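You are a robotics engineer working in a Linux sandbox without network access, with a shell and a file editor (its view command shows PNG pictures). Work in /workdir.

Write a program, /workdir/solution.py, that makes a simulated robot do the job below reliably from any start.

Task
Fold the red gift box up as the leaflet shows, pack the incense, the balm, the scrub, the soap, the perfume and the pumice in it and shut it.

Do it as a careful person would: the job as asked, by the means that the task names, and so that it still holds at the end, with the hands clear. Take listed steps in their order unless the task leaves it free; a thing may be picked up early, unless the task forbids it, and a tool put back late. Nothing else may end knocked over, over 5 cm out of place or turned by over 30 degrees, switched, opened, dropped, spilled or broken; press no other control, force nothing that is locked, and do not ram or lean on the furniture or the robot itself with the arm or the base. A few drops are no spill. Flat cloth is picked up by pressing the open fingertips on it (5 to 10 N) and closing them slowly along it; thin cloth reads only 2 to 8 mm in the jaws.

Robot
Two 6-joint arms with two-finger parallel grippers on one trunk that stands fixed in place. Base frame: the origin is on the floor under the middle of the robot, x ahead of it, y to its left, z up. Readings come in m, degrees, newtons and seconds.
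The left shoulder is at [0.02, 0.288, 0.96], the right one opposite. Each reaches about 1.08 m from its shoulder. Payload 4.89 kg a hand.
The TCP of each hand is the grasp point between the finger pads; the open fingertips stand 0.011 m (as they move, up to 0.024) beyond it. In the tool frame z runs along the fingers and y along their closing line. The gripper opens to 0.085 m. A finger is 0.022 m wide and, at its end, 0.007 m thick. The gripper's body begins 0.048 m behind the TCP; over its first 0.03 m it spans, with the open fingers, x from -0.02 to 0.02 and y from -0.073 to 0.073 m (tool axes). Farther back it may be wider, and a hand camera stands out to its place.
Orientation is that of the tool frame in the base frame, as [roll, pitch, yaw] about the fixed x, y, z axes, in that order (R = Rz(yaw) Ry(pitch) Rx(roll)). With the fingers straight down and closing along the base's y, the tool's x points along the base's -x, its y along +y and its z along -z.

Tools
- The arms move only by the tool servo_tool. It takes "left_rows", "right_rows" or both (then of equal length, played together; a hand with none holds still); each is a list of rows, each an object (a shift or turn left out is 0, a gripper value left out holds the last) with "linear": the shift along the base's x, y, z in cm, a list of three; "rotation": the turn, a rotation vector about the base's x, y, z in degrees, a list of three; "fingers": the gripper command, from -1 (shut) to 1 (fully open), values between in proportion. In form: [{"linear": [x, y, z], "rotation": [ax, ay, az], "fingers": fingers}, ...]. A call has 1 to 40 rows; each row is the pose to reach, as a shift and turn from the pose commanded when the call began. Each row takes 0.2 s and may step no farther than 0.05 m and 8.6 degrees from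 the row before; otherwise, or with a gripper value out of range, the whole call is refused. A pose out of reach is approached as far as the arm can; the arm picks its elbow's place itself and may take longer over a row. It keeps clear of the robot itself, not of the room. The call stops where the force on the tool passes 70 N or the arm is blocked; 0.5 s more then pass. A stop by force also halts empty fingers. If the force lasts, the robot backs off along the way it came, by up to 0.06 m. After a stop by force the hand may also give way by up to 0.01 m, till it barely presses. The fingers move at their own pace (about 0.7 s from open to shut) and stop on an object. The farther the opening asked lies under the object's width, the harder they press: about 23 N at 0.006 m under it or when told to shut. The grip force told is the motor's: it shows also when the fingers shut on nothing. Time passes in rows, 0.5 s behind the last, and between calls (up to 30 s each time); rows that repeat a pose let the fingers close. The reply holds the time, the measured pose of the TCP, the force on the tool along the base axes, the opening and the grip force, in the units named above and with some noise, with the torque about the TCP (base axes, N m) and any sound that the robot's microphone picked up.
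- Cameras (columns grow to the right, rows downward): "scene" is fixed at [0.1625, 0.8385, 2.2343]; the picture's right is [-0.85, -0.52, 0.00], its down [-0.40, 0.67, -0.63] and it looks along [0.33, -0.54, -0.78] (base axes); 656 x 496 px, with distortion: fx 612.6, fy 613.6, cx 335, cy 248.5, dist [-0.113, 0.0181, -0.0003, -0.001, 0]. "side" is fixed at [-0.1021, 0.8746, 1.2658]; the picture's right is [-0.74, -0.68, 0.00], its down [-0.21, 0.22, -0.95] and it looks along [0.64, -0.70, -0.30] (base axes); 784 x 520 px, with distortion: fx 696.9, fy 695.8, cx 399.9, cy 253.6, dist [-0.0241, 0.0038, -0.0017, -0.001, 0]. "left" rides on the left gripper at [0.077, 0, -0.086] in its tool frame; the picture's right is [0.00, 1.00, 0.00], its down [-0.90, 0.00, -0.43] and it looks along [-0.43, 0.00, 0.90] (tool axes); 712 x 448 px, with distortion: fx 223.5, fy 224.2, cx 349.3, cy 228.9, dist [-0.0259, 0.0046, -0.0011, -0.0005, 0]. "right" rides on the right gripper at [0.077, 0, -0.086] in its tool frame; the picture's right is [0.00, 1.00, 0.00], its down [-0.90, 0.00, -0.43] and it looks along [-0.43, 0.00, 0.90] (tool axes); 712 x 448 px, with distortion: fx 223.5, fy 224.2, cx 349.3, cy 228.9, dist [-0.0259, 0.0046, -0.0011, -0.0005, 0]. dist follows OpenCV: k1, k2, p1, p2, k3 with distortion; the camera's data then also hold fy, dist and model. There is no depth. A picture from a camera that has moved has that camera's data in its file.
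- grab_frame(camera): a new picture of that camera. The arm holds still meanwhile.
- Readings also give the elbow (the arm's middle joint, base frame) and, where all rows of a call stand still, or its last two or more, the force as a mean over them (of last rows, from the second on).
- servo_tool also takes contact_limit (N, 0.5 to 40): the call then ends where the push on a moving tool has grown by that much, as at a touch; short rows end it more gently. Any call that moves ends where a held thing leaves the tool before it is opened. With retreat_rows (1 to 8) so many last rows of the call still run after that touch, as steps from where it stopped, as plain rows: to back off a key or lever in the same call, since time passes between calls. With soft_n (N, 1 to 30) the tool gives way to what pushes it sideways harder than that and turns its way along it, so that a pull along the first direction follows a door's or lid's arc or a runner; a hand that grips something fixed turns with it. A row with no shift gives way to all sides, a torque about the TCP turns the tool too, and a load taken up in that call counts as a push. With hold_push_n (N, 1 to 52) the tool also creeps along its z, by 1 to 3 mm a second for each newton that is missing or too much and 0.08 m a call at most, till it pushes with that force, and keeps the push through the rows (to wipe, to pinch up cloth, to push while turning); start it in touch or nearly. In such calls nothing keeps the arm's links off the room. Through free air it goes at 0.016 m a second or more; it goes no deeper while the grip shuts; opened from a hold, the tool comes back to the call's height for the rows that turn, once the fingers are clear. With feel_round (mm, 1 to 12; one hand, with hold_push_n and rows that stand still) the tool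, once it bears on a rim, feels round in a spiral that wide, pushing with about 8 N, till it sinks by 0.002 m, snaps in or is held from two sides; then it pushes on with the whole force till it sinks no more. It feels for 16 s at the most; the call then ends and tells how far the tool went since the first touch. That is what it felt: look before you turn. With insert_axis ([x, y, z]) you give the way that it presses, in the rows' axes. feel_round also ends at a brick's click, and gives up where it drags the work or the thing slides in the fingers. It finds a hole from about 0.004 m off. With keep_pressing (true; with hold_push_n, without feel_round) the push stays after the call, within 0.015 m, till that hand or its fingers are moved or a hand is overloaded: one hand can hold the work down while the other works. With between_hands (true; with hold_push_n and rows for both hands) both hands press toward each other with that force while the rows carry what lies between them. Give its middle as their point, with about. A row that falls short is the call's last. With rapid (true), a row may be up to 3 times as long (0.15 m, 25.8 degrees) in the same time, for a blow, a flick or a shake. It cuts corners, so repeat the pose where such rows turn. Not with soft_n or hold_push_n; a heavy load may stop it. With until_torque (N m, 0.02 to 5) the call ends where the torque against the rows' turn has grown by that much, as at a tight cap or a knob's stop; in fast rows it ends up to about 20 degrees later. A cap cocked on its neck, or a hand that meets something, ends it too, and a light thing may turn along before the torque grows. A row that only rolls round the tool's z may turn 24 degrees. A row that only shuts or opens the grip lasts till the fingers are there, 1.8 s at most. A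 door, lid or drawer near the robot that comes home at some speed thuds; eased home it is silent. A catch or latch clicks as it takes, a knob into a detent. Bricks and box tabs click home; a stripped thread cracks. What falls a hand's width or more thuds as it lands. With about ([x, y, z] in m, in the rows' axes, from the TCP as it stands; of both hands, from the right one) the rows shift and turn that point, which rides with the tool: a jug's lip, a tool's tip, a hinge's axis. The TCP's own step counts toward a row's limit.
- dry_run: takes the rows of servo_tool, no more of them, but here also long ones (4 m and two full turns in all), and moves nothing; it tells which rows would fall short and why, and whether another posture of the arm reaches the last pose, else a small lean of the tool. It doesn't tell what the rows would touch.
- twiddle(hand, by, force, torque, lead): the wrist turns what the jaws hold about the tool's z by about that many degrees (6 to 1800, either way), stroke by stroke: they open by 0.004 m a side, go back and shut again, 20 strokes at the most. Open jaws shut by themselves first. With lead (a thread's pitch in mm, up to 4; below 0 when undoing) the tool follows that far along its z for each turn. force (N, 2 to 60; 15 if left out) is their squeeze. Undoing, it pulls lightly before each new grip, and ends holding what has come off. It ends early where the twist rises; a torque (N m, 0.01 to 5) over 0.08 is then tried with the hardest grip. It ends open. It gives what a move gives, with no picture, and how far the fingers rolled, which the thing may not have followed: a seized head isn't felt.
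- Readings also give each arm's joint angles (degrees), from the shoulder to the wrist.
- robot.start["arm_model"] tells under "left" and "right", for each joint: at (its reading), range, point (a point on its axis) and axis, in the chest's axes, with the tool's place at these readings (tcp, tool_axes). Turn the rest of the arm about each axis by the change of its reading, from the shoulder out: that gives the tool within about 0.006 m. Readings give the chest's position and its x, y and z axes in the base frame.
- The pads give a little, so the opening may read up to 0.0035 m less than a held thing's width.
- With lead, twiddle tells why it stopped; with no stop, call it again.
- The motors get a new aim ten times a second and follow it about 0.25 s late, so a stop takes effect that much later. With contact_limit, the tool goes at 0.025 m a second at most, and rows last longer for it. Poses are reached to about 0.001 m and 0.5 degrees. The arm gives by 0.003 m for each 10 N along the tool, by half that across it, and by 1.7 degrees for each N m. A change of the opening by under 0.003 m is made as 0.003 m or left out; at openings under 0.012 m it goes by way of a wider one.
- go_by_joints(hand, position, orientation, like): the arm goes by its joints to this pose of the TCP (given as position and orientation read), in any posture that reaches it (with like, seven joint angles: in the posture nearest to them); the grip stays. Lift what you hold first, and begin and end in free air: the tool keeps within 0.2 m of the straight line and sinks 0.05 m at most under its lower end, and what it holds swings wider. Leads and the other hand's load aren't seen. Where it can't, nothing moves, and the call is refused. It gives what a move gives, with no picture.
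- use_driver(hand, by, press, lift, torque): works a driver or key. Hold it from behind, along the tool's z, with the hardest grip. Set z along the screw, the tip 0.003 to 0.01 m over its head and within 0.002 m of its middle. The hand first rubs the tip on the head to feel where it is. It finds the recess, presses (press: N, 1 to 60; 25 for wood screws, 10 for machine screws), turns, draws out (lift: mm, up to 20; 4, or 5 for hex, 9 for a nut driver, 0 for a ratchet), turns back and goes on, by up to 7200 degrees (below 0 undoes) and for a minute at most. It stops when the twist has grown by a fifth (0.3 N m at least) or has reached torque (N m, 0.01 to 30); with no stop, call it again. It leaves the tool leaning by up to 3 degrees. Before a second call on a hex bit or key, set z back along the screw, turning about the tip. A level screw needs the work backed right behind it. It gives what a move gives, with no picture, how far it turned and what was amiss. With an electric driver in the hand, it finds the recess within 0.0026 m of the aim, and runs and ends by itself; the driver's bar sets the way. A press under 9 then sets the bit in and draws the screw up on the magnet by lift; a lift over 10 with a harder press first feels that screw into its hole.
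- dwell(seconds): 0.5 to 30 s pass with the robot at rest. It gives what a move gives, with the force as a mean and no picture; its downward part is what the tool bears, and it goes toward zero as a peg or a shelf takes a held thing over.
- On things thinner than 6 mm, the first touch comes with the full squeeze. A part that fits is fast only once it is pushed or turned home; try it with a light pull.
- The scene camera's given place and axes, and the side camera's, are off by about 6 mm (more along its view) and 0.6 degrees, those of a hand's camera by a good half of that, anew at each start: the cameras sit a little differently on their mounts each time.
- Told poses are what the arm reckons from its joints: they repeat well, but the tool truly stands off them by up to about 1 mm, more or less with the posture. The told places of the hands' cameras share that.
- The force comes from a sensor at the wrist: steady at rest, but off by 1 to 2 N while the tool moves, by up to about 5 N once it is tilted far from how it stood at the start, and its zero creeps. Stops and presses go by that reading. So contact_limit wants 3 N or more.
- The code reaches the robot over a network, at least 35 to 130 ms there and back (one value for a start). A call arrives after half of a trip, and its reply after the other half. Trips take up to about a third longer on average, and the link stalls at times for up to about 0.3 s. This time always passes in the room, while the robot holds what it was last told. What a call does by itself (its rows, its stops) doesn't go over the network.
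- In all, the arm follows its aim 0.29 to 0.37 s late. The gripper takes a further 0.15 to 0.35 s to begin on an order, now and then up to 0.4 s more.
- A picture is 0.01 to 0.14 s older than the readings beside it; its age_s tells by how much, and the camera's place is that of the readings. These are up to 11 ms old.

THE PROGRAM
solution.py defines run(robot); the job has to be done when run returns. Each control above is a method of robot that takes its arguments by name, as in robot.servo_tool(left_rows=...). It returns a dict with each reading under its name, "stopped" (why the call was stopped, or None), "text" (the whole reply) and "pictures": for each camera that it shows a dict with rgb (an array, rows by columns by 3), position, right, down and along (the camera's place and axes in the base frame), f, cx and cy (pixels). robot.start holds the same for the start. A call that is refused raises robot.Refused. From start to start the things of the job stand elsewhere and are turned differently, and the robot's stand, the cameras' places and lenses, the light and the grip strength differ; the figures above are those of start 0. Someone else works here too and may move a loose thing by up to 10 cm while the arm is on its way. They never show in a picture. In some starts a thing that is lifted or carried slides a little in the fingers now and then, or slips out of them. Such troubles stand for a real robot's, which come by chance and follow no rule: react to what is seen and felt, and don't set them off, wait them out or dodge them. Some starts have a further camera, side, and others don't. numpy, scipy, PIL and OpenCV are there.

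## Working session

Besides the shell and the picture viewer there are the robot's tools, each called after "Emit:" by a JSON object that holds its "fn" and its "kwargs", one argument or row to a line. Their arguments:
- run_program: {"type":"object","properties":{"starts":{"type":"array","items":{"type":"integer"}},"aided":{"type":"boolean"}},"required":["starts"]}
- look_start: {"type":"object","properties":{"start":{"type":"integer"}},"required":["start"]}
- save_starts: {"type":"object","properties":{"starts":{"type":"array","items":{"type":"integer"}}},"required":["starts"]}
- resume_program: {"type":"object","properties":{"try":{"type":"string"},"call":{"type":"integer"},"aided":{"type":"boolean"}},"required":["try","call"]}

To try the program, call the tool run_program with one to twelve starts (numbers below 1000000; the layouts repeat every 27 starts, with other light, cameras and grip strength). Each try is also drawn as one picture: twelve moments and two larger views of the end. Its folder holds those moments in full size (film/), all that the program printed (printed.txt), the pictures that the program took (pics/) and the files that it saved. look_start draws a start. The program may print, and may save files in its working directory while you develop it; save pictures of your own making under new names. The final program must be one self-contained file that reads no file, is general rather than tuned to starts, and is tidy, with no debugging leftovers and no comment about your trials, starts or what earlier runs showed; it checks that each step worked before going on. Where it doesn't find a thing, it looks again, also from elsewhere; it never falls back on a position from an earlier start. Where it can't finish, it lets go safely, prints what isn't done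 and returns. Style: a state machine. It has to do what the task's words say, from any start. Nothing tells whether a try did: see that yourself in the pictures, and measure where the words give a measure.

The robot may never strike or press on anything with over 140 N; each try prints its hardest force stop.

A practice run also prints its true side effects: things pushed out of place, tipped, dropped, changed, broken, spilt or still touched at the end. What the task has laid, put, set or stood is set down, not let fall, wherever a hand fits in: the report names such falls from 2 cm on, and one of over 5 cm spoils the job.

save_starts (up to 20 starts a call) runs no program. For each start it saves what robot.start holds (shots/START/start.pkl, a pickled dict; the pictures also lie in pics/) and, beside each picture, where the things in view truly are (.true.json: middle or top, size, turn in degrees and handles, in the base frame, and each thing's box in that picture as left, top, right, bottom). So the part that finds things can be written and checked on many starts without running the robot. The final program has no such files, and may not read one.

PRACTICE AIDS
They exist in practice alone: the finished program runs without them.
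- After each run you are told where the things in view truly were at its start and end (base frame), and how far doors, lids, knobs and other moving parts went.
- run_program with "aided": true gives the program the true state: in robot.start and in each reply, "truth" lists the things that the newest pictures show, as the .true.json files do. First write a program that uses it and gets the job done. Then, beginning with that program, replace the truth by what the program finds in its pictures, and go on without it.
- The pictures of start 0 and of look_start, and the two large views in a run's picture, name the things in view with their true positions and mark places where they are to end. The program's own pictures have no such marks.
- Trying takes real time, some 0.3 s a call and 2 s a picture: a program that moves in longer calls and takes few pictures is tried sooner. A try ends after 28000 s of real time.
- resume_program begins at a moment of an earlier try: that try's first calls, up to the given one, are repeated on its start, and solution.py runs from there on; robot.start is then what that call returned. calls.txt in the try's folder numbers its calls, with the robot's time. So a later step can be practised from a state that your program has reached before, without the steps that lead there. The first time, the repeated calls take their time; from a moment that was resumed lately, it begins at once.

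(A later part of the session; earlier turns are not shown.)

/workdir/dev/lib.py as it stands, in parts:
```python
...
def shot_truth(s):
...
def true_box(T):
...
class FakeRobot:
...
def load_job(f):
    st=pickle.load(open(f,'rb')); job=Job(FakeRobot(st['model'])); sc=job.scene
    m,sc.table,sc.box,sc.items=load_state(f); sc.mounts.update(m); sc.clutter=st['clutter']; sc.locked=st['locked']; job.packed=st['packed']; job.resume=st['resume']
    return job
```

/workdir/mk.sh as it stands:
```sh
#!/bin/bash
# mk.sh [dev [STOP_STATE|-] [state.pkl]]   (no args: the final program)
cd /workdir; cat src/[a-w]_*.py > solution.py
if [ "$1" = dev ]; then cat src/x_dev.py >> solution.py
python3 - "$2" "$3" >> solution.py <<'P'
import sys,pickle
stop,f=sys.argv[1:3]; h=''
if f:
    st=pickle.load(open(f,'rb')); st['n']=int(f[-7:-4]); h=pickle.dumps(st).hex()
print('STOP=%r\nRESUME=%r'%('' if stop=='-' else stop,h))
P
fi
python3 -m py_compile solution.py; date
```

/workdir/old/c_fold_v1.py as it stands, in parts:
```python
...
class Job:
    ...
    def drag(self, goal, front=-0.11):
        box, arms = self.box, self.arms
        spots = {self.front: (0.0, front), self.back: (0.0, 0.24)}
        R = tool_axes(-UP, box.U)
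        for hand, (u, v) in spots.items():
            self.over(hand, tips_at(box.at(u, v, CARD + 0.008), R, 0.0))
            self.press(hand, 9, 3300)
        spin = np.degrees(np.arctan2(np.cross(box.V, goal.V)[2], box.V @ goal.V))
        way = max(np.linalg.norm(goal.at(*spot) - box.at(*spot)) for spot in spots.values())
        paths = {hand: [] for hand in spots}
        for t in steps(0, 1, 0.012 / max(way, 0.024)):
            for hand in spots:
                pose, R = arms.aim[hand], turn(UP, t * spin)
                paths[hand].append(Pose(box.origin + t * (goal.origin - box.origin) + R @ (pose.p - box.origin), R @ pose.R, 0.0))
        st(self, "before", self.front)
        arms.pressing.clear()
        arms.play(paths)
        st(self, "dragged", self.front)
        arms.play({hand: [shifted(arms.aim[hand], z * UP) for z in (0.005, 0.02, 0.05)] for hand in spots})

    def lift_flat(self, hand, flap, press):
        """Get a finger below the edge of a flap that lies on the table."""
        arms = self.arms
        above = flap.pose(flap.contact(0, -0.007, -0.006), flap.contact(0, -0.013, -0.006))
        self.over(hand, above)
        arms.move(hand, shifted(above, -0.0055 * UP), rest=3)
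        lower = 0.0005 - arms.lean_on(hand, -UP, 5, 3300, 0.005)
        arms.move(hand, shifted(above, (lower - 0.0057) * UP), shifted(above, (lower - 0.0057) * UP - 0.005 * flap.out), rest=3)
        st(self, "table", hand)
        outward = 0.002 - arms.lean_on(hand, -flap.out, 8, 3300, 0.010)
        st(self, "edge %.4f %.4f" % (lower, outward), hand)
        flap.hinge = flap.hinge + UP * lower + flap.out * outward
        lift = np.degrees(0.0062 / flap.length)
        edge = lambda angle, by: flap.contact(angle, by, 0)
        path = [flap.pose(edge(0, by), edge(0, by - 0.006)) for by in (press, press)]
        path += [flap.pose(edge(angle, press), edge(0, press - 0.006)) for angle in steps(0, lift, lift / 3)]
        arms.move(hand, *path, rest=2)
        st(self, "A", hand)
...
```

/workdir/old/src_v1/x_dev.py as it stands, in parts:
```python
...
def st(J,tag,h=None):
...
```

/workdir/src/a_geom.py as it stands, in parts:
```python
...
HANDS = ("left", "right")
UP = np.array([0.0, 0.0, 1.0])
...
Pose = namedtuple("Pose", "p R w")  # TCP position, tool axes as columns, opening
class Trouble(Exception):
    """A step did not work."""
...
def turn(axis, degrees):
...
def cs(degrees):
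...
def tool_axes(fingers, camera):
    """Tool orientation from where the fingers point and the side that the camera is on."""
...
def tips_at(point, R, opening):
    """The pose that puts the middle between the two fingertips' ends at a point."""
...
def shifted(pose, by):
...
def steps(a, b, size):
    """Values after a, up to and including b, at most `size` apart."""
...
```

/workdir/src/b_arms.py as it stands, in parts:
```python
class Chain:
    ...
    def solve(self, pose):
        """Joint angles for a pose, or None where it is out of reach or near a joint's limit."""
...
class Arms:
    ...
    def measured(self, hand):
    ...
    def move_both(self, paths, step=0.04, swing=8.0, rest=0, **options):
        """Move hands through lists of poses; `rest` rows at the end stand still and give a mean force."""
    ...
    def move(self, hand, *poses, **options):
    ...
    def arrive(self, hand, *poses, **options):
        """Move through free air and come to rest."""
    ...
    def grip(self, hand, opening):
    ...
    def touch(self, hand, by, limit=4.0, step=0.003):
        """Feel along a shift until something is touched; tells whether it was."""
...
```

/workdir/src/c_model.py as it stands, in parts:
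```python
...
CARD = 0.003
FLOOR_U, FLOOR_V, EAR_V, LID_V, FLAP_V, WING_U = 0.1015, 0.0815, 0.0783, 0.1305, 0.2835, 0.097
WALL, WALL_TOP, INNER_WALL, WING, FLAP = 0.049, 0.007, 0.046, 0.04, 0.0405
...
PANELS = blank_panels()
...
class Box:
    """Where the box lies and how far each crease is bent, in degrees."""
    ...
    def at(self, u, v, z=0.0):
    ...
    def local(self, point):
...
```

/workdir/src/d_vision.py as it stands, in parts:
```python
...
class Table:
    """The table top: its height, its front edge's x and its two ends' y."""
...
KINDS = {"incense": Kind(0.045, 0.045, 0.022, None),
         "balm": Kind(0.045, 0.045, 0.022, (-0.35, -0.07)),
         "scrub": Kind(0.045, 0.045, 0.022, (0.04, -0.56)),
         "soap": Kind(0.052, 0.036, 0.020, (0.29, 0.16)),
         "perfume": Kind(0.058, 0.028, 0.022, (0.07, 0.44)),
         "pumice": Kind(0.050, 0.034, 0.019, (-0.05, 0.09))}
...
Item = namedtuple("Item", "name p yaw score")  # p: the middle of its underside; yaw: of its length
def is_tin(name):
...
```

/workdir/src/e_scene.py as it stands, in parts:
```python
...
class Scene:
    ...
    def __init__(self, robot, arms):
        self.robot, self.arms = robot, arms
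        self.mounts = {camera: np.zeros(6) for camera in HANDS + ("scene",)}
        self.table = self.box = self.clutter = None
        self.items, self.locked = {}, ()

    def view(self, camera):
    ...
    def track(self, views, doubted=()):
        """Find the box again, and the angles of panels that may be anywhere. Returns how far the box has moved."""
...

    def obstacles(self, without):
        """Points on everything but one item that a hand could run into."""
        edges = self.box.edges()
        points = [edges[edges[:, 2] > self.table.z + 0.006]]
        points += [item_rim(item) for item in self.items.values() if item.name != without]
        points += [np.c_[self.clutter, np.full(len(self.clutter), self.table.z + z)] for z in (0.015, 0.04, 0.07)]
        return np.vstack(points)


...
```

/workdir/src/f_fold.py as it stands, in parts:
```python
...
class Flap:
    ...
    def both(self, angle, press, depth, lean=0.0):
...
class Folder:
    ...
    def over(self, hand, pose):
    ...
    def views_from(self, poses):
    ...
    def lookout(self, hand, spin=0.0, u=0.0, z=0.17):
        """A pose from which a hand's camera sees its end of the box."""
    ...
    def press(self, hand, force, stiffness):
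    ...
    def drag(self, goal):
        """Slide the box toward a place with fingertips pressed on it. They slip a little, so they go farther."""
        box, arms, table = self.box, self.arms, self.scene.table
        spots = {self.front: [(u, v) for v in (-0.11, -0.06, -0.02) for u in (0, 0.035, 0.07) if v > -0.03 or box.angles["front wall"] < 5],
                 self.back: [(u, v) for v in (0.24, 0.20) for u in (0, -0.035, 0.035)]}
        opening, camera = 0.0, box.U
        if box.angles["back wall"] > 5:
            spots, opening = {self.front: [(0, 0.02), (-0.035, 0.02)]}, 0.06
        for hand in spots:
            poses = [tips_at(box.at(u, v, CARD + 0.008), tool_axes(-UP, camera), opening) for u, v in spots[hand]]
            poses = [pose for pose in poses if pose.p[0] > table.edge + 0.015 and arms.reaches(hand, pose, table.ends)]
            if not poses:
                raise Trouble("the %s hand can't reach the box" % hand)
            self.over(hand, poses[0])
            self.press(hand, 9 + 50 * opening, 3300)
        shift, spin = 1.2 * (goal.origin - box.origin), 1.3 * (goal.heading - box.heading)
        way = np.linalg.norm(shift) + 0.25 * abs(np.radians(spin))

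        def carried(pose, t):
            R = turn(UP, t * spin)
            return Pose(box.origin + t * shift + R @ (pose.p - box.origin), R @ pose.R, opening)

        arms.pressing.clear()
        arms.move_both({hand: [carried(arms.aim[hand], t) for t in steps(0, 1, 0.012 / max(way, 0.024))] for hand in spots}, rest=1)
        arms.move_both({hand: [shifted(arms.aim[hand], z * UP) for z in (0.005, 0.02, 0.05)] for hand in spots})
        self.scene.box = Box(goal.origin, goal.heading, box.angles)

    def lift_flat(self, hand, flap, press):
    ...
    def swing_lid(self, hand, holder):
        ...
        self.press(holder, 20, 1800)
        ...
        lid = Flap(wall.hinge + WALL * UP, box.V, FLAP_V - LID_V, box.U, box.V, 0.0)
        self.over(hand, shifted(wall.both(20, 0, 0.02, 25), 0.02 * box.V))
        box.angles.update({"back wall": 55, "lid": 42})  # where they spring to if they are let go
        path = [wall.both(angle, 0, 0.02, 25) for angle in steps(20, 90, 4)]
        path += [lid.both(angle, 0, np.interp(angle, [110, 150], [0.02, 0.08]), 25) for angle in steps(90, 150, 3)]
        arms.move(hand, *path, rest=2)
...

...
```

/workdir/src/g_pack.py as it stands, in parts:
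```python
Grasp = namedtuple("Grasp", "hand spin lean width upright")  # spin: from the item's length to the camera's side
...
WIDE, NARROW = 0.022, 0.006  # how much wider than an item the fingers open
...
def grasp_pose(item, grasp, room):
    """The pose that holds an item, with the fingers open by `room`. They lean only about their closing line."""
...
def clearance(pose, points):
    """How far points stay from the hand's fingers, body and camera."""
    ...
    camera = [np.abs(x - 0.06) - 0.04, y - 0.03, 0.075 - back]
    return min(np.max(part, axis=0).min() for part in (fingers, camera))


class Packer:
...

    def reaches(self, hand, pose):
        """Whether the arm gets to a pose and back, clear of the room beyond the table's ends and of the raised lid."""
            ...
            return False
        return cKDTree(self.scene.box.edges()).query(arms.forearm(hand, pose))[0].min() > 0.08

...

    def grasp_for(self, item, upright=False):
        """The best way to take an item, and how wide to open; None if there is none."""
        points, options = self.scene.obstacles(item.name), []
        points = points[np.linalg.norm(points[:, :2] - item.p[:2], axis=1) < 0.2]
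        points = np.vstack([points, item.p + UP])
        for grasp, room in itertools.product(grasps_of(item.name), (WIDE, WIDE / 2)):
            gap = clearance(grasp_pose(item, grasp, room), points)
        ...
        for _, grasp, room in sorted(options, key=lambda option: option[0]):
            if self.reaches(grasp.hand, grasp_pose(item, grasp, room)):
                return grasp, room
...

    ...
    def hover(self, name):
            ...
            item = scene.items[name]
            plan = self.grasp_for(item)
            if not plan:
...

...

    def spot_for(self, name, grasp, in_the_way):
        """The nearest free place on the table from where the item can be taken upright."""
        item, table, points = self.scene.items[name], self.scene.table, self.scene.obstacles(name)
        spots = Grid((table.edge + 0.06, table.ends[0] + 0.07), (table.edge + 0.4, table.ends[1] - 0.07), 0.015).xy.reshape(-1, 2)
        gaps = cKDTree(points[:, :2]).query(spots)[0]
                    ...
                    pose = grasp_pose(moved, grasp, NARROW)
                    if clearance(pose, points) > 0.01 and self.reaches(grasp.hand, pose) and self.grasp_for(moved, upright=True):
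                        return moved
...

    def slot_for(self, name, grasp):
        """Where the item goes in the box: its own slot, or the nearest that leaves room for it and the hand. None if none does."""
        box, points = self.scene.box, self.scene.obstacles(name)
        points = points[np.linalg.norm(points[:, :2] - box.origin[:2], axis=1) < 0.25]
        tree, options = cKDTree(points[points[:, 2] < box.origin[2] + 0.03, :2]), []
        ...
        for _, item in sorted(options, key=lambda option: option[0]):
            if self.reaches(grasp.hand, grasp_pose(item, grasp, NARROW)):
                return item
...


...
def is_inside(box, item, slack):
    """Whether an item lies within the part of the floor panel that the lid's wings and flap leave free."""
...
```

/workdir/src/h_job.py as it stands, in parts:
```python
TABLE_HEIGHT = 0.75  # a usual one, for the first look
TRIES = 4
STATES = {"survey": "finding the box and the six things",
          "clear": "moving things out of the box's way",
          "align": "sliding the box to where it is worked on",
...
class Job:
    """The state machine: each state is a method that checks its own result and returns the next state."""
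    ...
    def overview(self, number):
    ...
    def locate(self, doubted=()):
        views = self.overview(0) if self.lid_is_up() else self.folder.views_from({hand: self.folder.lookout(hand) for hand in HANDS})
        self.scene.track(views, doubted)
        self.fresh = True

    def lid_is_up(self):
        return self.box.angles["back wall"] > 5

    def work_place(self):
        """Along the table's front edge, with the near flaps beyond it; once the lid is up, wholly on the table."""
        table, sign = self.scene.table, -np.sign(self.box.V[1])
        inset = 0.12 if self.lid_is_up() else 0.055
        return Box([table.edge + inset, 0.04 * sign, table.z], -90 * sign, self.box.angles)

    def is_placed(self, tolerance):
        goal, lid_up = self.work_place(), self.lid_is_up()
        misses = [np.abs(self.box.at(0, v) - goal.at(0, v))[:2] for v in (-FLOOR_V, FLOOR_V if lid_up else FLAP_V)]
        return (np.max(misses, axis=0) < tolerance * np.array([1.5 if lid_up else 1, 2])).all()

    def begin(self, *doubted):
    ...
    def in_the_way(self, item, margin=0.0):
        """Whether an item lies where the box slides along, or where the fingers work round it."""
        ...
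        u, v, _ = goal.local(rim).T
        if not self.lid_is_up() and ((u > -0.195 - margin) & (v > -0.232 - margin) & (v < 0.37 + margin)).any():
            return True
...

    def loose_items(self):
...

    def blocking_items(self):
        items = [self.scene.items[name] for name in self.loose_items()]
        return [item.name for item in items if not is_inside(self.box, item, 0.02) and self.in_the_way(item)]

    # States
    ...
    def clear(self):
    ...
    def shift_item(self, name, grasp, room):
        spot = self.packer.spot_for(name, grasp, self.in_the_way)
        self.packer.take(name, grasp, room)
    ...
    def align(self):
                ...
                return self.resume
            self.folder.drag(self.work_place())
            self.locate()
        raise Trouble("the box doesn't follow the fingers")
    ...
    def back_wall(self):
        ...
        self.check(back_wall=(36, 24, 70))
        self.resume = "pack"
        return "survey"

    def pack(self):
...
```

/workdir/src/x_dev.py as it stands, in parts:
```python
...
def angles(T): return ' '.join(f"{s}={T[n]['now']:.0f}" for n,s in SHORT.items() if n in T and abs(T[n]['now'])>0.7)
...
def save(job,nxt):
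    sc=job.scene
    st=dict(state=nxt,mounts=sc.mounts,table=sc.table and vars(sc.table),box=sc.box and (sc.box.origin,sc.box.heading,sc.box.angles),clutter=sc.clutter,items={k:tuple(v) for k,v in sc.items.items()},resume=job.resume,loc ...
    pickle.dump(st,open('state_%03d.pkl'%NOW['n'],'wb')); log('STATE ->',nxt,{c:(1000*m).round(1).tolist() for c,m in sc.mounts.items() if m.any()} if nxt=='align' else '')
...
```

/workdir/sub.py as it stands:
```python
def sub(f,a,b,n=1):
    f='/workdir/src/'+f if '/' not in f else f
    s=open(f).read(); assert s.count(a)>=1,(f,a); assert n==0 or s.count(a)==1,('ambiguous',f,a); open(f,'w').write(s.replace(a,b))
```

```bash
cd /workdir/dev && cat > t17.py <<'P'
from lib import *
from multiprocessing import Pool
TAB=pickle.load(open('/workdir/dev/tables.pkl','rb'))
TAB.update({0:(.63,(-.65,.55)),1:(.63,(-.55,.65)),14:(.58,(-.65,.55)),20:(.63,(-.65,.55)),24:(.58,(-.65,.55)),4:(.63,(-.6,.6)),9:(.58,(-.65,.55)),
 3:(.63,(-.55,.65)),8:(.58,(-.65,.55)),10:(.58,(-.65,.55)),11:(.58,(-.55,.65)),13:(.58,(-.55,.65)),16:(.58,(-.6,.6)),17:(.63,(-.55,.65)),18:(.63,(-.7,.5)),23:(.63,(-.55,.65))})
def setup(s):
    T=shot_truth(s); st=pickle.load(open(f'/workdir/shots/{s}/start.pkl','rb'))
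    job=Job(FakeRobot(st['arm_model'])); sc=job.scene; sc.box=true_box(T)
    sc.table=Table.__new__(Table); sc.table.z=0.74; sc.table.edge,sc.table.ends=TAB[s][0],list(TAB[s][1]); sc.clutter=np.zeros((0,2))
    sc.items={n:Item(n,np.r_[T[n]['centre'][:2],0.74],T[n]['yaw']%180*(not is_tin(n)),1) for n in KINDS}
    return job
UPA={**dict.fromkeys(("front wall","wall top","inner wall","far side","near side","far front ear","near front ear","far back ear","near back ear","far wing","near wing"),90.0),"flap":51,"back wall":30}
def raise_lid(job):
    job.box.angles.update(UPA); job.scene.folded=True; job.scene.box=job.work_place()
def one(s):
    job=setup(s); out=[]
    for stage in (0,1):
        if stage: raise_lid(job)
        o=[]
        for n,it in job.scene.items.items():
            t=time.time(); g=job.packer.grasp_for(it); t=time.time()-t
            if not g or not g[0].upright or t>2: o.append('%s(%.2f,%.2f,%d) %s %.1fs'%(n,*it.p[:2],it.yaw,g and tuple(g[0])[:4],t))
        out.append(o)
    return s,out
if __name__=='__main__':
    with Pool(4) as p:
        for s,o in p.imap(one,range(27)):
            if o[0] or o[1]: print(s,'FLAT',*o[0],'\n     UP',*o[1])
P
time python3 t17.py
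```

```text
6 FLAT soap(1.00,-0.17,10) ('right', 180, -20, 0.036) 0.2s 
     UP soap(1.00,-0.17,10) None 4.4s
8 FLAT 
     UP incense(0.66,0.14,0) ('left', 315, -20, 0.045) 0.1s
11 FLAT soap(0.78,-0.46,3) ('right', 90, -20, 0.052) 0.1s pumice(0.94,-0.42,57) ('right', 90, -10, 0.05) 0.2s 
     UP soap(0.78,-0.46,3) ('right', 90, -20, 0.052) 0.1s perfume(0.68,-0.26,59) ('right', 180, -30, 0.028) 0.0s pumice(0.94,-0.42,57) ('right', 90, -10, 0.05) 0.2s
13 FLAT pumice(1.00,-0.41,56) ('right', 90, -10, 0.05) 0.1s 
     UP pumice(1.00,-0.41,56) ('right', 90, -10, 0.05) 0.2s
14 FLAT pumice(1.04,-0.28,81) ('right', 90, -20, 0.05) 0.3s 
     UP pumice(1.04,-0.28,81) ('right', 90, -20, 0.05) 0.3s
16 FLAT perfume(1.07,-0.38,165) ('right', 0, -30, 0.028) 0.3s 
     UP perfume(1.07,-0.38,165) ('right', 0, -30, 0.028) 0.4s
20 FLAT pumice(1.03,-0.26,92) ('right', 90, -20, 0.05) 0.2s 
     UP pumice(1.03,-0.26,92) ('right', 90, -20, 0.05) 0.3s
23 FLAT 
     UP pumice(0.76,-0.28,38) ('right', 180, -30, 0.034) 0.0s
25 FLAT soap(0.99,-0.26,109) ('right', 90, -10, 0.052) 0.2s 
     UP soap(0.99,-0.26,109) ('right', 90, -10, 0.052) 0.1s
real	0m8.534s
user	0m16.598s
sys	0m0.171s
```

```bash
cd /workdir && W=200 ./lg.sh -v 044_start7 | grep -B8 -A12 TROUBLE | cut -c1-200 | head -50;  W=200 ./lg.sh -v 044_start9 | grep -B8 -A3 TROUBLE | cut -c1-200 | head -30
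```

```text
 383   848 hover soap (Grasp(hand='right', spin=0, lean=-10, width=0.036), 0.022) 2.3s
 383   848 slot (array([-0.049, -0.034,  0.003]), -91) 0.1s
 384   850   . take<pack r F[-0. -0.  0.] w58.1  
 385   854   . touch<take r F[-0. -1.  0.] w58.1 soap[0.835, -0.573, 0.75] 
 386   856   . grip<take r F[-0. -1.  0.] w0.0  
 387   857   . take<pack r F[-0. -1.  0.] w0.0  
 388   858   . grip<take r F[-0. -1.  0.] w58.1  
 389   866   . touch<withdraw r F[ 0. -0. -1.] w58.1  
 389   866 TROUBLE pack the soap is not between the fingers -> survey
 390   870   . overview<survey l F[1. 1. 0.] w0.0 r F[-0. -1.  0.] w0.0  
 392   870 track 2 [0.7013 0.0385 0.7395] -90.6 err [-0.6 -0.7 -0.5] 0.23 n288 mv 0.2 back wall=33/28 
 393   873   . overview<survey l F[1. 1. 0.] w0.0 r F[-0. -1.  0.] w0.0  
 395   873 track 2 [0.7025 0.0392 0.7395] -90.6 err [ 0.6 -0.  -0.5] 0.24 n186 mv 1.5 back wall=33/28 
 396   873 items 8.0s table 0.7395 0.582 [-0.711  0.494] 
           balm [0.699 0.009 0.742] 0 s0.76 err [-2. -0.] 0 
           scrub [0.646 0.017 0.742] 0 s0.83 err [-1. -0.] 0 
           incense [0.757 0.015 0.742] 0 s0.89 err [ 0. -1.] 0 
           soap [ 0.833 -0.573  0.739] 123 s0.71 err [-2. -0.] 0 
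           perfume [ 0.922 -0.575  0.739] -4 s0.55 err [ 1. -1.] 0 
           pumice [ 0.639 -0.461  0.739] -2 s0.79 err [0. 0.] 0
 396   873 STATE -> align {'left': [0.6, 0.6, -3.1, 3.7, 0.7, -2.3], 'right': [-3.3, 1.1, 9.4, 1.9, -1.2, 4.4]}
 338   754 hover scrub (Grasp(hand='left', spin=180, lean=10, width=0.045), 0.022) 2.8s
 338   754 slot (array([0.055, 0.022, 0.003]), -180) 0.1s
 339   755   . take<pack l F[ 0. -1. -0.] w67.5 scrub[0.958, 0.222, 0.751] 
 340   759   . touch<take l F[ 0. -1.  1.] w67.5  
 341   760   . grip<take l F[ 0. -1.  0.] w0.0  
 342   762   . take<pack l F[ 0. -1.  0.] w0.0  
 343   763   . grip<take l F[ 0. -1.  0.] w66.9  
 344   771   . touch<withdraw l F[ 1. -1. -0.] w66.9  
 344   771 TROUBLE pack the scrub is not between the fingers -> survey
 345   774   . overview<survey l F[-0. -0. -1.] w0.0 r F[-0.  0. -0.] w0.0  
 347   774 track 2 [0.6994 0.0391 0.7405] -90.4 err [-1.6 -0.6  0.5] -0.40 n313 mv 0.1 back wall=33/28 
 348   777   . overview<survey l F[-1. -0. -1.] w0.0 r F[-0.  0. -0.] w0.0  
```

```bash
cd /workdir && python3 - <<'P'
from sub import sub
sub('e_scene.py','''    def obstacles(self, without):
        """Points on everything but one item that a hand could run into."""
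        edges = self.box.edges()
''','''    def obstacles(self, without, box):
        """Points on everything but one item that a hand could run into."""
        edges = box.edges()
''')
sub('e_scene.py','''        self.items, self.locked = {}, ()
''','''        self.items, self.locked, self.folded = {}, (), False
''')
sub('g_pack.py','def reaches(self, hand, pose):','def reaches(self, hand, pose, box):')
sub('g_pack.py','cKDTree(self.scene.box.edges()).query(arms','cKDTree(box.edges()).query(arms')
sub('g_pack.py','def grasp_for(self, item, upright=False):','def grasp_for(self, item, box, upright=False):')
sub('g_pack.py','points, options = self.scene.obstacles(item.name), []','points, options = self.scene.obstacles(item.name, box), []')
sub('g_pack.py','if self.reaches(grasp.hand, grasp_pose(item, grasp, room)):','if self.reaches(grasp.hand, grasp_pose(item, grasp, room), box):')
sub('g_pack.py','plan = self.grasp_for(item)','plan = self.grasp_for(item, scene.box)')
sub('g_pack.py','''    def spot_for(self, name, grasp, in_the_way):
        """The nearest free place on the table from where the item can be taken upright."""
        item, table, points = self.scene.items[name], self.scene.table, self.scene.obstacles(name)
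''','''    def spot_for(self, name, grasp, in_the_way, is_handy):
        """The nearest free place on the table where an item is out of the way and handy."""
        box, table = self.scene.box, self.scene.table
        item, points = self.scene.items[name], self.scene.obstacles(name, box)
''')
sub('g_pack.py','self.reaches(grasp.hand, pose) and self.grasp_for(moved, upright=True):','self.reaches(grasp.hand, pose, box) and is_handy(moved):')
sub('g_pack.py','''        box, points = self.scene.box, self.scene.obstacles(name)
''','''        box = self.scene.box
        points = self.scene.obstacles(name, box)
''')
sub('g_pack.py','if self.reaches(grasp.hand, grasp_pose(item, grasp, NARROW)):','if self.reaches(grasp.hand, grasp_pose(item, grasp, NARROW), box):')
sub('h_job.py','''        views = self.overview(0) if self.lid_is_up() else self.folder.views_from({hand: self.folder.lookout(hand) for hand in HANDS})
        self.scene.track(views, doubted)
''','''        if self.scene.folded or self.box.angles["back wall"] > 5:
            views = self.overview(0)
        else:
            views = self.folder.views_from({hand: self.folder.lookout(hand) for hand in HANDS})
        self.scene.track(views, doubted)
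''')
sub('h_job.py','''    def lid_is_up(self):
        return self.box.angles["back wall"] > 5

    def work_place(self):
        """Along the table's front edge, with the near flaps beyond it; once the lid is up, wholly on the table."""
        table, sign = self.scene.table, -np.sign(self.box.V[1])
        inset = 0.12 if self.lid_is_up() else 0.055
        return Box([table.edge + inset, 0.04 * sign, table.z], -90 * sign, self.box.angles)

    def is_placed(self, tolerance):
        goal, lid_up = self.work_place(), self.lid_is_up()
        misses = [np.abs(self.box.at(0, v) - goal.at(0, v))[:2] for v in (-FLOOR_V, FLOOR_V if lid_up else FLAP_V)]
        return (np.max(misses, axis=0) < tolerance * np.array([1.5 if lid_up else 1, 2])).all()
''','''    def along_edge(self, inset, angles):
        table, sign = self.scene.table, -np.sign(self.box.V[1])
        return Box([table.edge + inset, 0.04 * sign, table.z], -90 * sign, angles)

    def work_place(self):
        """Along the table's front edge, with the near flaps beyond it; once it is folded, wholly on the table."""
        return self.along_edge(0.12 if self.scene.folded else 0.055, self.box.angles)

    def is_placed(self, tolerance):
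        goal, folded = self.work_place(), self.scene.folded
        misses = [np.abs(self.box.at(0, v) - goal.at(0, v))[:2] for v in (-FLOOR_V, FLOOR_V if folded else FLAP_V)]
        return (np.max(misses, axis=0) < tolerance * np.array([1.5 if folded else 1, 2])).all()
''')
sub('h_job.py','if not self.lid_is_up() and ((u >','if not self.scene.folded and ((u >')
sub('h_job.py','''    def blocking_items(self):
        items = [self.scene.items[name] for name in self.loose_items()]
        return [item.name for item in items if not is_inside(self.box, item, 0.02) and self.in_the_way(item)]
''','''    def is_handy(self, item):
        """Whether an item can be taken upright when the box stands ready to be packed."""
        box = self.along_edge(0.12, self.box.angles if self.scene.folded else {**self.box.angles, **FOLDED})
        return self.packer.grasp_for(item, box, upright=True) is not None

    def blocking_items(self):
        """The items that lie in the way, and those that are easier to get at before the lid stands up."""
        def is_awkward(item):
            return not self.scene.folded and not self.is_handy(item) and self.packer.grasp_for(item, self.box)

        items = [self.scene.items[name] for name in self.loose_items()]
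        return [item.name for item in items if not is_inside(self.box, item, 0.02) and (self.in_the_way(item) or is_awkward(item))]
''')
sub('h_job.py','self.packer.spot_for(name, grasp, self.in_the_way)','self.packer.spot_for(name, grasp, self.in_the_way, self.is_handy)')
sub('h_job.py','''TRIES = 4
''','''TRIES = 4
FOLDED = {**dict.fromkeys((name for name in PANELS if name.split()[-1] not in ("floor", "tab", "lid")), 90), "back wall": 30, "flap": 50}
''')
sub('h_job.py','''        self.resume = "pack"
        return "survey"
''','''        self.scene.folded, self.resume = True, "pack"
        return "survey"
''')
sub('h_job.py','''            self.folder.drag(self.work_place())
''','''            (self.folder.tow if self.scene.locked else self.folder.drag)(self.work_place())
''')
sub('f_fold.py','''        opening, camera = 0.0, box.U
        if box.angles["back wall"] > 5:
            spots, opening = {self.front: [(0, 0.02), (-0.035, 0.02)]}, 0.06
        for hand in spots:
            poses = [tips_at(box.at(u, v, CARD + 0.008), tool_axes(-UP, camera), opening) for u, v in spots[hand]]
''','''        for hand in spots:
            poses = [tips_at(box.at(u, v, CARD + 0.008), tool_axes(-UP, box.U), 0.0) for u, v in spots[hand]]
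''')
sub('f_fold.py','''            self.press(hand, 9 + 50 * opening, 3300)
        shift, spin = 1.2 * (goal.origin - box.origin), 1.3 * (goal.heading - box.heading)
        way = np.linalg.norm(shift) + 0.25 * abs(np.radians(spin))

        def carried(pose, t):
            R = turn(UP, t * spin)
            return Pose(box.origin + t * shift + R @ (pose.p - box.origin), R @ pose.R, opening)

        arms.pressing.clear()
        arms.move_both({hand: [carried(arms.aim[hand], t) for t in steps(0, 1, 0.012 / max(way, 0.024))] for hand in spots}, rest=1)
        arms.move_both({hand: [shifted(arms.aim[hand], z * UP) for z in (0.005, 0.02, 0.05)] for hand in spots})
        self.scene.box = Box(goal.origin, goal.heading, box.angles)
''','''            self.press(hand, 9, 3300)
        arms.pressing.clear()
        self.slide(spots, 1.2 * (goal.origin - box.origin), 1.3 * (goal.heading - box.heading))
        arms.move_both({hand: [shifted(arms.aim[hand], z * UP) for z in (0.005, 0.02, 0.05)] for hand in spots})
        self.scene.box = goal

    def tow(self, goal):
        """Slide the locked tray to a place by its double front wall."""
        box, arms, hand = self.box, self.arms, self.front
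        pose = tips_at(box.at(0, (WALL_TOP / 2 - FLOOR_V), 0.036), tool_axes(-UP, box.U), 0.035)
        self.over(hand, shifted(pose, 0.025 * UP))
        if arms.touch(hand, -0.025 * UP):
            raise Trouble("a finger came down on the front wall")
        arms.grip(hand, 0.0)
        arms.move(hand, arms.aim[hand], rest=1)
        if not 0.006 < arms.measured(hand).w < 0.013:
            raise Trouble("the front wall is not between the fingers")
        self.slide([hand], goal.origin - box.origin, goal.heading - box.heading)
        arms.grip(hand, pose.w)
        arms.arrive(hand, shifted(arms.aim[hand], 0.05 * UP))
        self.scene.box = goal

    def slide(self, hands, shift, spin):
        """Move hands as one, by a shift and a turn about the box's middle."""
        def carried(pose, t):
            R = turn(UP, t * spin)
            return Pose(middle + t * shift + R @ (pose.p - middle), R @ pose.R, pose.w)

        middle, way = self.box.origin, np.linalg.norm(shift) + 0.25 * abs(np.radians(spin))
        self.arms.move_both({hand: [carried(self.arms.aim[hand], t) for t in steps(0, 1, 0.012 / max(way, 0.024))] for hand in hands}, rest=1)
''')
sub('f_fold.py','box.at(0, (WALL_TOP / 2 - FLOOR_V), 0.036)','box.at(0, WALL_TOP / 2 - FLOOR_V, 0.036)')
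sub('f_fold.py','''        self.over(hand, shifted(wall.both(20, 0, 0.02, 25), 0.02 * box.V))
        box.angles.update({"back wall": 55, "lid": 42})  # where they spring to if they are let go
        path = [wall.both(angle, 0, 0.02, 25) for angle in steps(20, 90, 4)]
''','''        start = np.clip(box.angles["back wall"] + box.angles["lid"] - 10, 5, 20)
        path = [wall.both(angle, 0, min(angle / 1000, 0.02), 25) for angle in np.r_[start, steps(start, 90, 4)]]
        self.over(hand, shifted(path[0], 0.03 * box.V))
        box.angles.update({"back wall": 55, "lid": 42})  # where they spring to if they are let go
''')
sub('x_dev.py',"locked=sc.locked,","locked=sc.locked,folded=sc.folded,")
sub('x_dev.py',"job.packed=st['packed']","job.packed=st['packed']; sc.folded=st.get('folded',st['resume'] in ('pack','shut'))")
sub('/workdir/dev/lib.py',"job.resume=st['resume']","job.resume=st['resume']; sc.folded=st.get('folded',st['resume'] in ('pack','shut'))")
P
cat > dev/t18.py <<'P'
from t17 import *
def one(s):
    rng=np.random.default_rng(s); job=setup(s); sc=job.scene; out=[]; t=time.time()
    B=job.blocking_items(); tb=time.time()-t
    for n in B:
        g=job.packer.grasp_for(sc.items[n],job.box)
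        try:
            sp=job.packer.spot_for(n,g[0],job.in_the_way,job.is_handy); out.append('%s %s->%s'%(n,tuple(g[0])[2:4],(sp.p-sc.items[n].p)[:2].round(2))); sc.items[n]=sp
        except Exception as e: out.append('%s FAIL %s'%(n,e))
    out.append('left: %s %.1fs'%(job.blocking_items(),tb))
    raise_lid(job); N=bad=0; names=list(KINDS); full=dict(sc.items)
    for k,n in enumerate(names):
        for _ in range(5):
            it=full[n]; p=it.p+np.r_[cs(rng.uniform(0,360)),0]*rng.uniform(0.04,0.1); m=it._replace(p=p,yaw=0 if is_tin(n) else it.yaw+rng.uniform(-20,20))
            sc.items={q:full[q] for q in names[k:]}; sc.items[n]=m
            if p[0]<sc.table.edge+0.04 or not sc.table.ends[0]+0.04<p[1]<sc.table.ends[1]-0.04: continue
            if cKDTree(sc.obstacles(n,job.box)[:,:2]).query(p[:2])[0]<0.04 or (abs(job.box.local(p)[0])<0.13 and -0.11<job.box.local(p)[1]<0.2): continue
            N+=1; g=job.packer.grasp_for(m,job.box); why=None
            if not g: why='no grasp'
            elif not g[0].upright or not job.packer.slot_for(n,g[0]):
                try: job.packer.spot_for(n,g[0],job.in_the_way,job.is_handy)
                except Trouble as e: why='no spot %s'%(g,)
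            if why: bad+=1; out.append('\n      %s (%.2f %.2f %d) %s'%(n,*p[:2],m.yaw,why))
    return s,N,bad,out
if __name__=='__main__':
    with Pool(4) as p:
        R=[]
        for s,N,bad,o in p.imap(one,range(27)): print(s,*o); R.append((N,bad))
        print(np.sum(R,0))
P
cd dev; time python3 t18.py
```

```text
0 incense (-10, 0.045)->[0.17 0.01] perfume (-10, 0.028)->[-0.03 -0.11] pumice (-10, 0.034)->[ 0.03 -0.2 ] left: [] 0.2s
1 soap (-10, 0.036)->[-0.04 -0.04] left: [] 1.3s 
      perfume (1.05 -0.22 172) no grasp
2 incense (-10, 0.045)->[-0.01  0.06] left: [] 0.3s
3 left: [] 1.1s
4 soap (-10, 0.036)->[ 0.12 -0.07] left: [] 0.3s
5 incense (-10, 0.045)->[0.11 0.  ] balm (-10, 0.045)->[-0.02  0.07] left: [] 0.2s
6 incense (-10, 0.045)->[-0.01  0.05] soap (-20, 0.036)->[0.01 0.  ] perfume (10, 0.028)->[-0.01 -0.05] left: [] 0.7s 
      soap (1.09 -0.13 53) no grasp
7 incense (-10, 0.045)->[0.01 0.09] balm (-10, 0.045)->[0.04 0.03] pumice (-10, 0.034)->[ 0.  -0.1] left: [] 0.2s
8 incense (-10, 0.045)->[-0.01  0.24] balm (-10, 0.045)->[0.   0.04] left: [] 0.2s
9 left: [] 0.3s
10 balm (-10, 0.045)->[0.11 0.  ] left: [] 0.4s
11 soap (-20, 0.052)->[-0.01  0.01] perfume (-10, 0.028)->[ 0.   -0.13] pumice (-10, 0.05)->[-0.02  0.  ] left: [] 1.1s
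12 incense (-10, 0.045)->[0.   0.06] left: [] 0.3s
13 pumice (-10, 0.05)->[-0.03  0.03] left: [] 0.7s
14 scrub (-10, 0.045)->[0.01 0.08] pumice (-20, 0.05)->[-0.07 -0.07] left: [] 0.9s
15 left: [] 0.4s
16 incense (-10, 0.045)->[0.   0.12] perfume (-30, 0.028)->[-0.1  -0.03] pumice (-10, 0.034)->[-0.02 -0.13] left: [] 1.0s
17 pumice (-10, 0.034)->[-0.01 -0.07] left: [] 0.3s
18 incense (-10, 0.045)->[-0.01  0.08] scrub (-10, 0.045)->[-0.05  0.16] left: [] 0.2s
19 left: [] 0.3s
20 scrub (-10, 0.045)->[-0.01  0.03] pumice (-20, 0.05)->[-0.02 -0.01] left: [] 0.9s
21 soap (-10, 0.036)->[-0.   -0.07] perfume (-10, 0.028)->[ 0.09 -0.04] left: [] 0.3s
22 incense (-10, 0.045)->[ 0.03 -0.  ] balm (-10, 0.045)->[-0.    0.14] left: [] 0.2s
23 pumice (-10, 0.034)->[ 0.13 -0.11] left: [] 1.4s
24 incense (-10, 0.045)->[0.01 0.04] scrub (-10, 0.045)->[0.01 0.2 ] perfume (-10, 0.028)->[ 0.02 -0.08] left: [] 0.2s
25 incense (-10, 0.045)->[-0.   0.1] soap (-10, 0.052)->[-0. -0.] left: [] 0.9s
26 pumice (-10, 0.034)->[-0.   -0.05] left: [] 1.2s
[695   2]
real	1m36.524s
user	3m10.809s
sys	0m0.132s
```

```bash
cd /workdir/dev && python3 - <<'P'
from t17 import *
job=setup(14); raise_lid(job); it=job.scene.items['balm']
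pts=job.scene.obstacles('balm',job.box)
for lean in (-10,0,10):
    g=Grasp('left',180,lean,0.045,True); pose=grasp_pose(it,g,0.022); ch=job.arms.chain['left']
    print(lean,clearance(pose,pts),ch.solve(pose),job.packer.reaches('left',pose,job.box))
print(job.packer.grasp_for(it,job.box))
P
grep -h "hover" ../runs/04*/log.txt | grep Grasp | sed 's/.*lean=\([-0-9]*\),.*/\1/' | sort | uniq -c
```

```text
-10 0.04209159245447644 [ -1.3671  36.2999 106.4746 152.7672  89.7652  -1.3464] True
0 0.041500000000000106 [ -1.2703  38.1396  98.3792 136.5137  90.0026  -1.2703] True
10 0.03931322161180563 [ -1.1881  41.2568  89.1967 120.4543  90.2084  -1.1699] True
(Grasp(hand='left', spin=180, lean=-10, width=0.045, upright=True), 0.022)
     16 -10
     44 10
      2 20
      1 40
```

```bash
cd /workdir && python3 - <<'P'
from sub import sub
sub('g_pack.py','''        points = points[np.linalg.norm(points[:, :2] - item.p[:2], axis=1) < 0.2]
        points = np.vstack([points, item.p + UP])
''','''        points = points[np.linalg.norm(points[:, :2] - item.p[:2], axis=1) < 0.2]
''')
sub('g_pack.py','np.max(part, axis=0).min() for part','np.max(part, axis=0).min(initial=1.0) for part')
P
./mk.sh dev; cd dev; python3 t17.py
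```

```text
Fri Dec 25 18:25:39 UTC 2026multiprocessing.pool.RemoteTraceback: 
"""
Traceback (most recent call last):
  File "/workdir/dev/t17.py", line 21, in one
    t=time.time(); g=job.packer.grasp_for(it); t=time.time()-t
                     ~~~~~~~~~~~~~~~~~~~~^^^^
TypeError: Packer.grasp_for() missing 1 required positional argument: 'box'
"""

The above exception was the direct cause of the following exception:

Traceback (most recent call last):
  File "/workdir/dev/t17.py", line 27, in <module>
    for s,o in p.imap(one,range(27)):
               ~~~~~~^^^^^^^^^^^^^^^
TypeError: Packer.grasp_for() missing 1 required positional argument: 'box'
```

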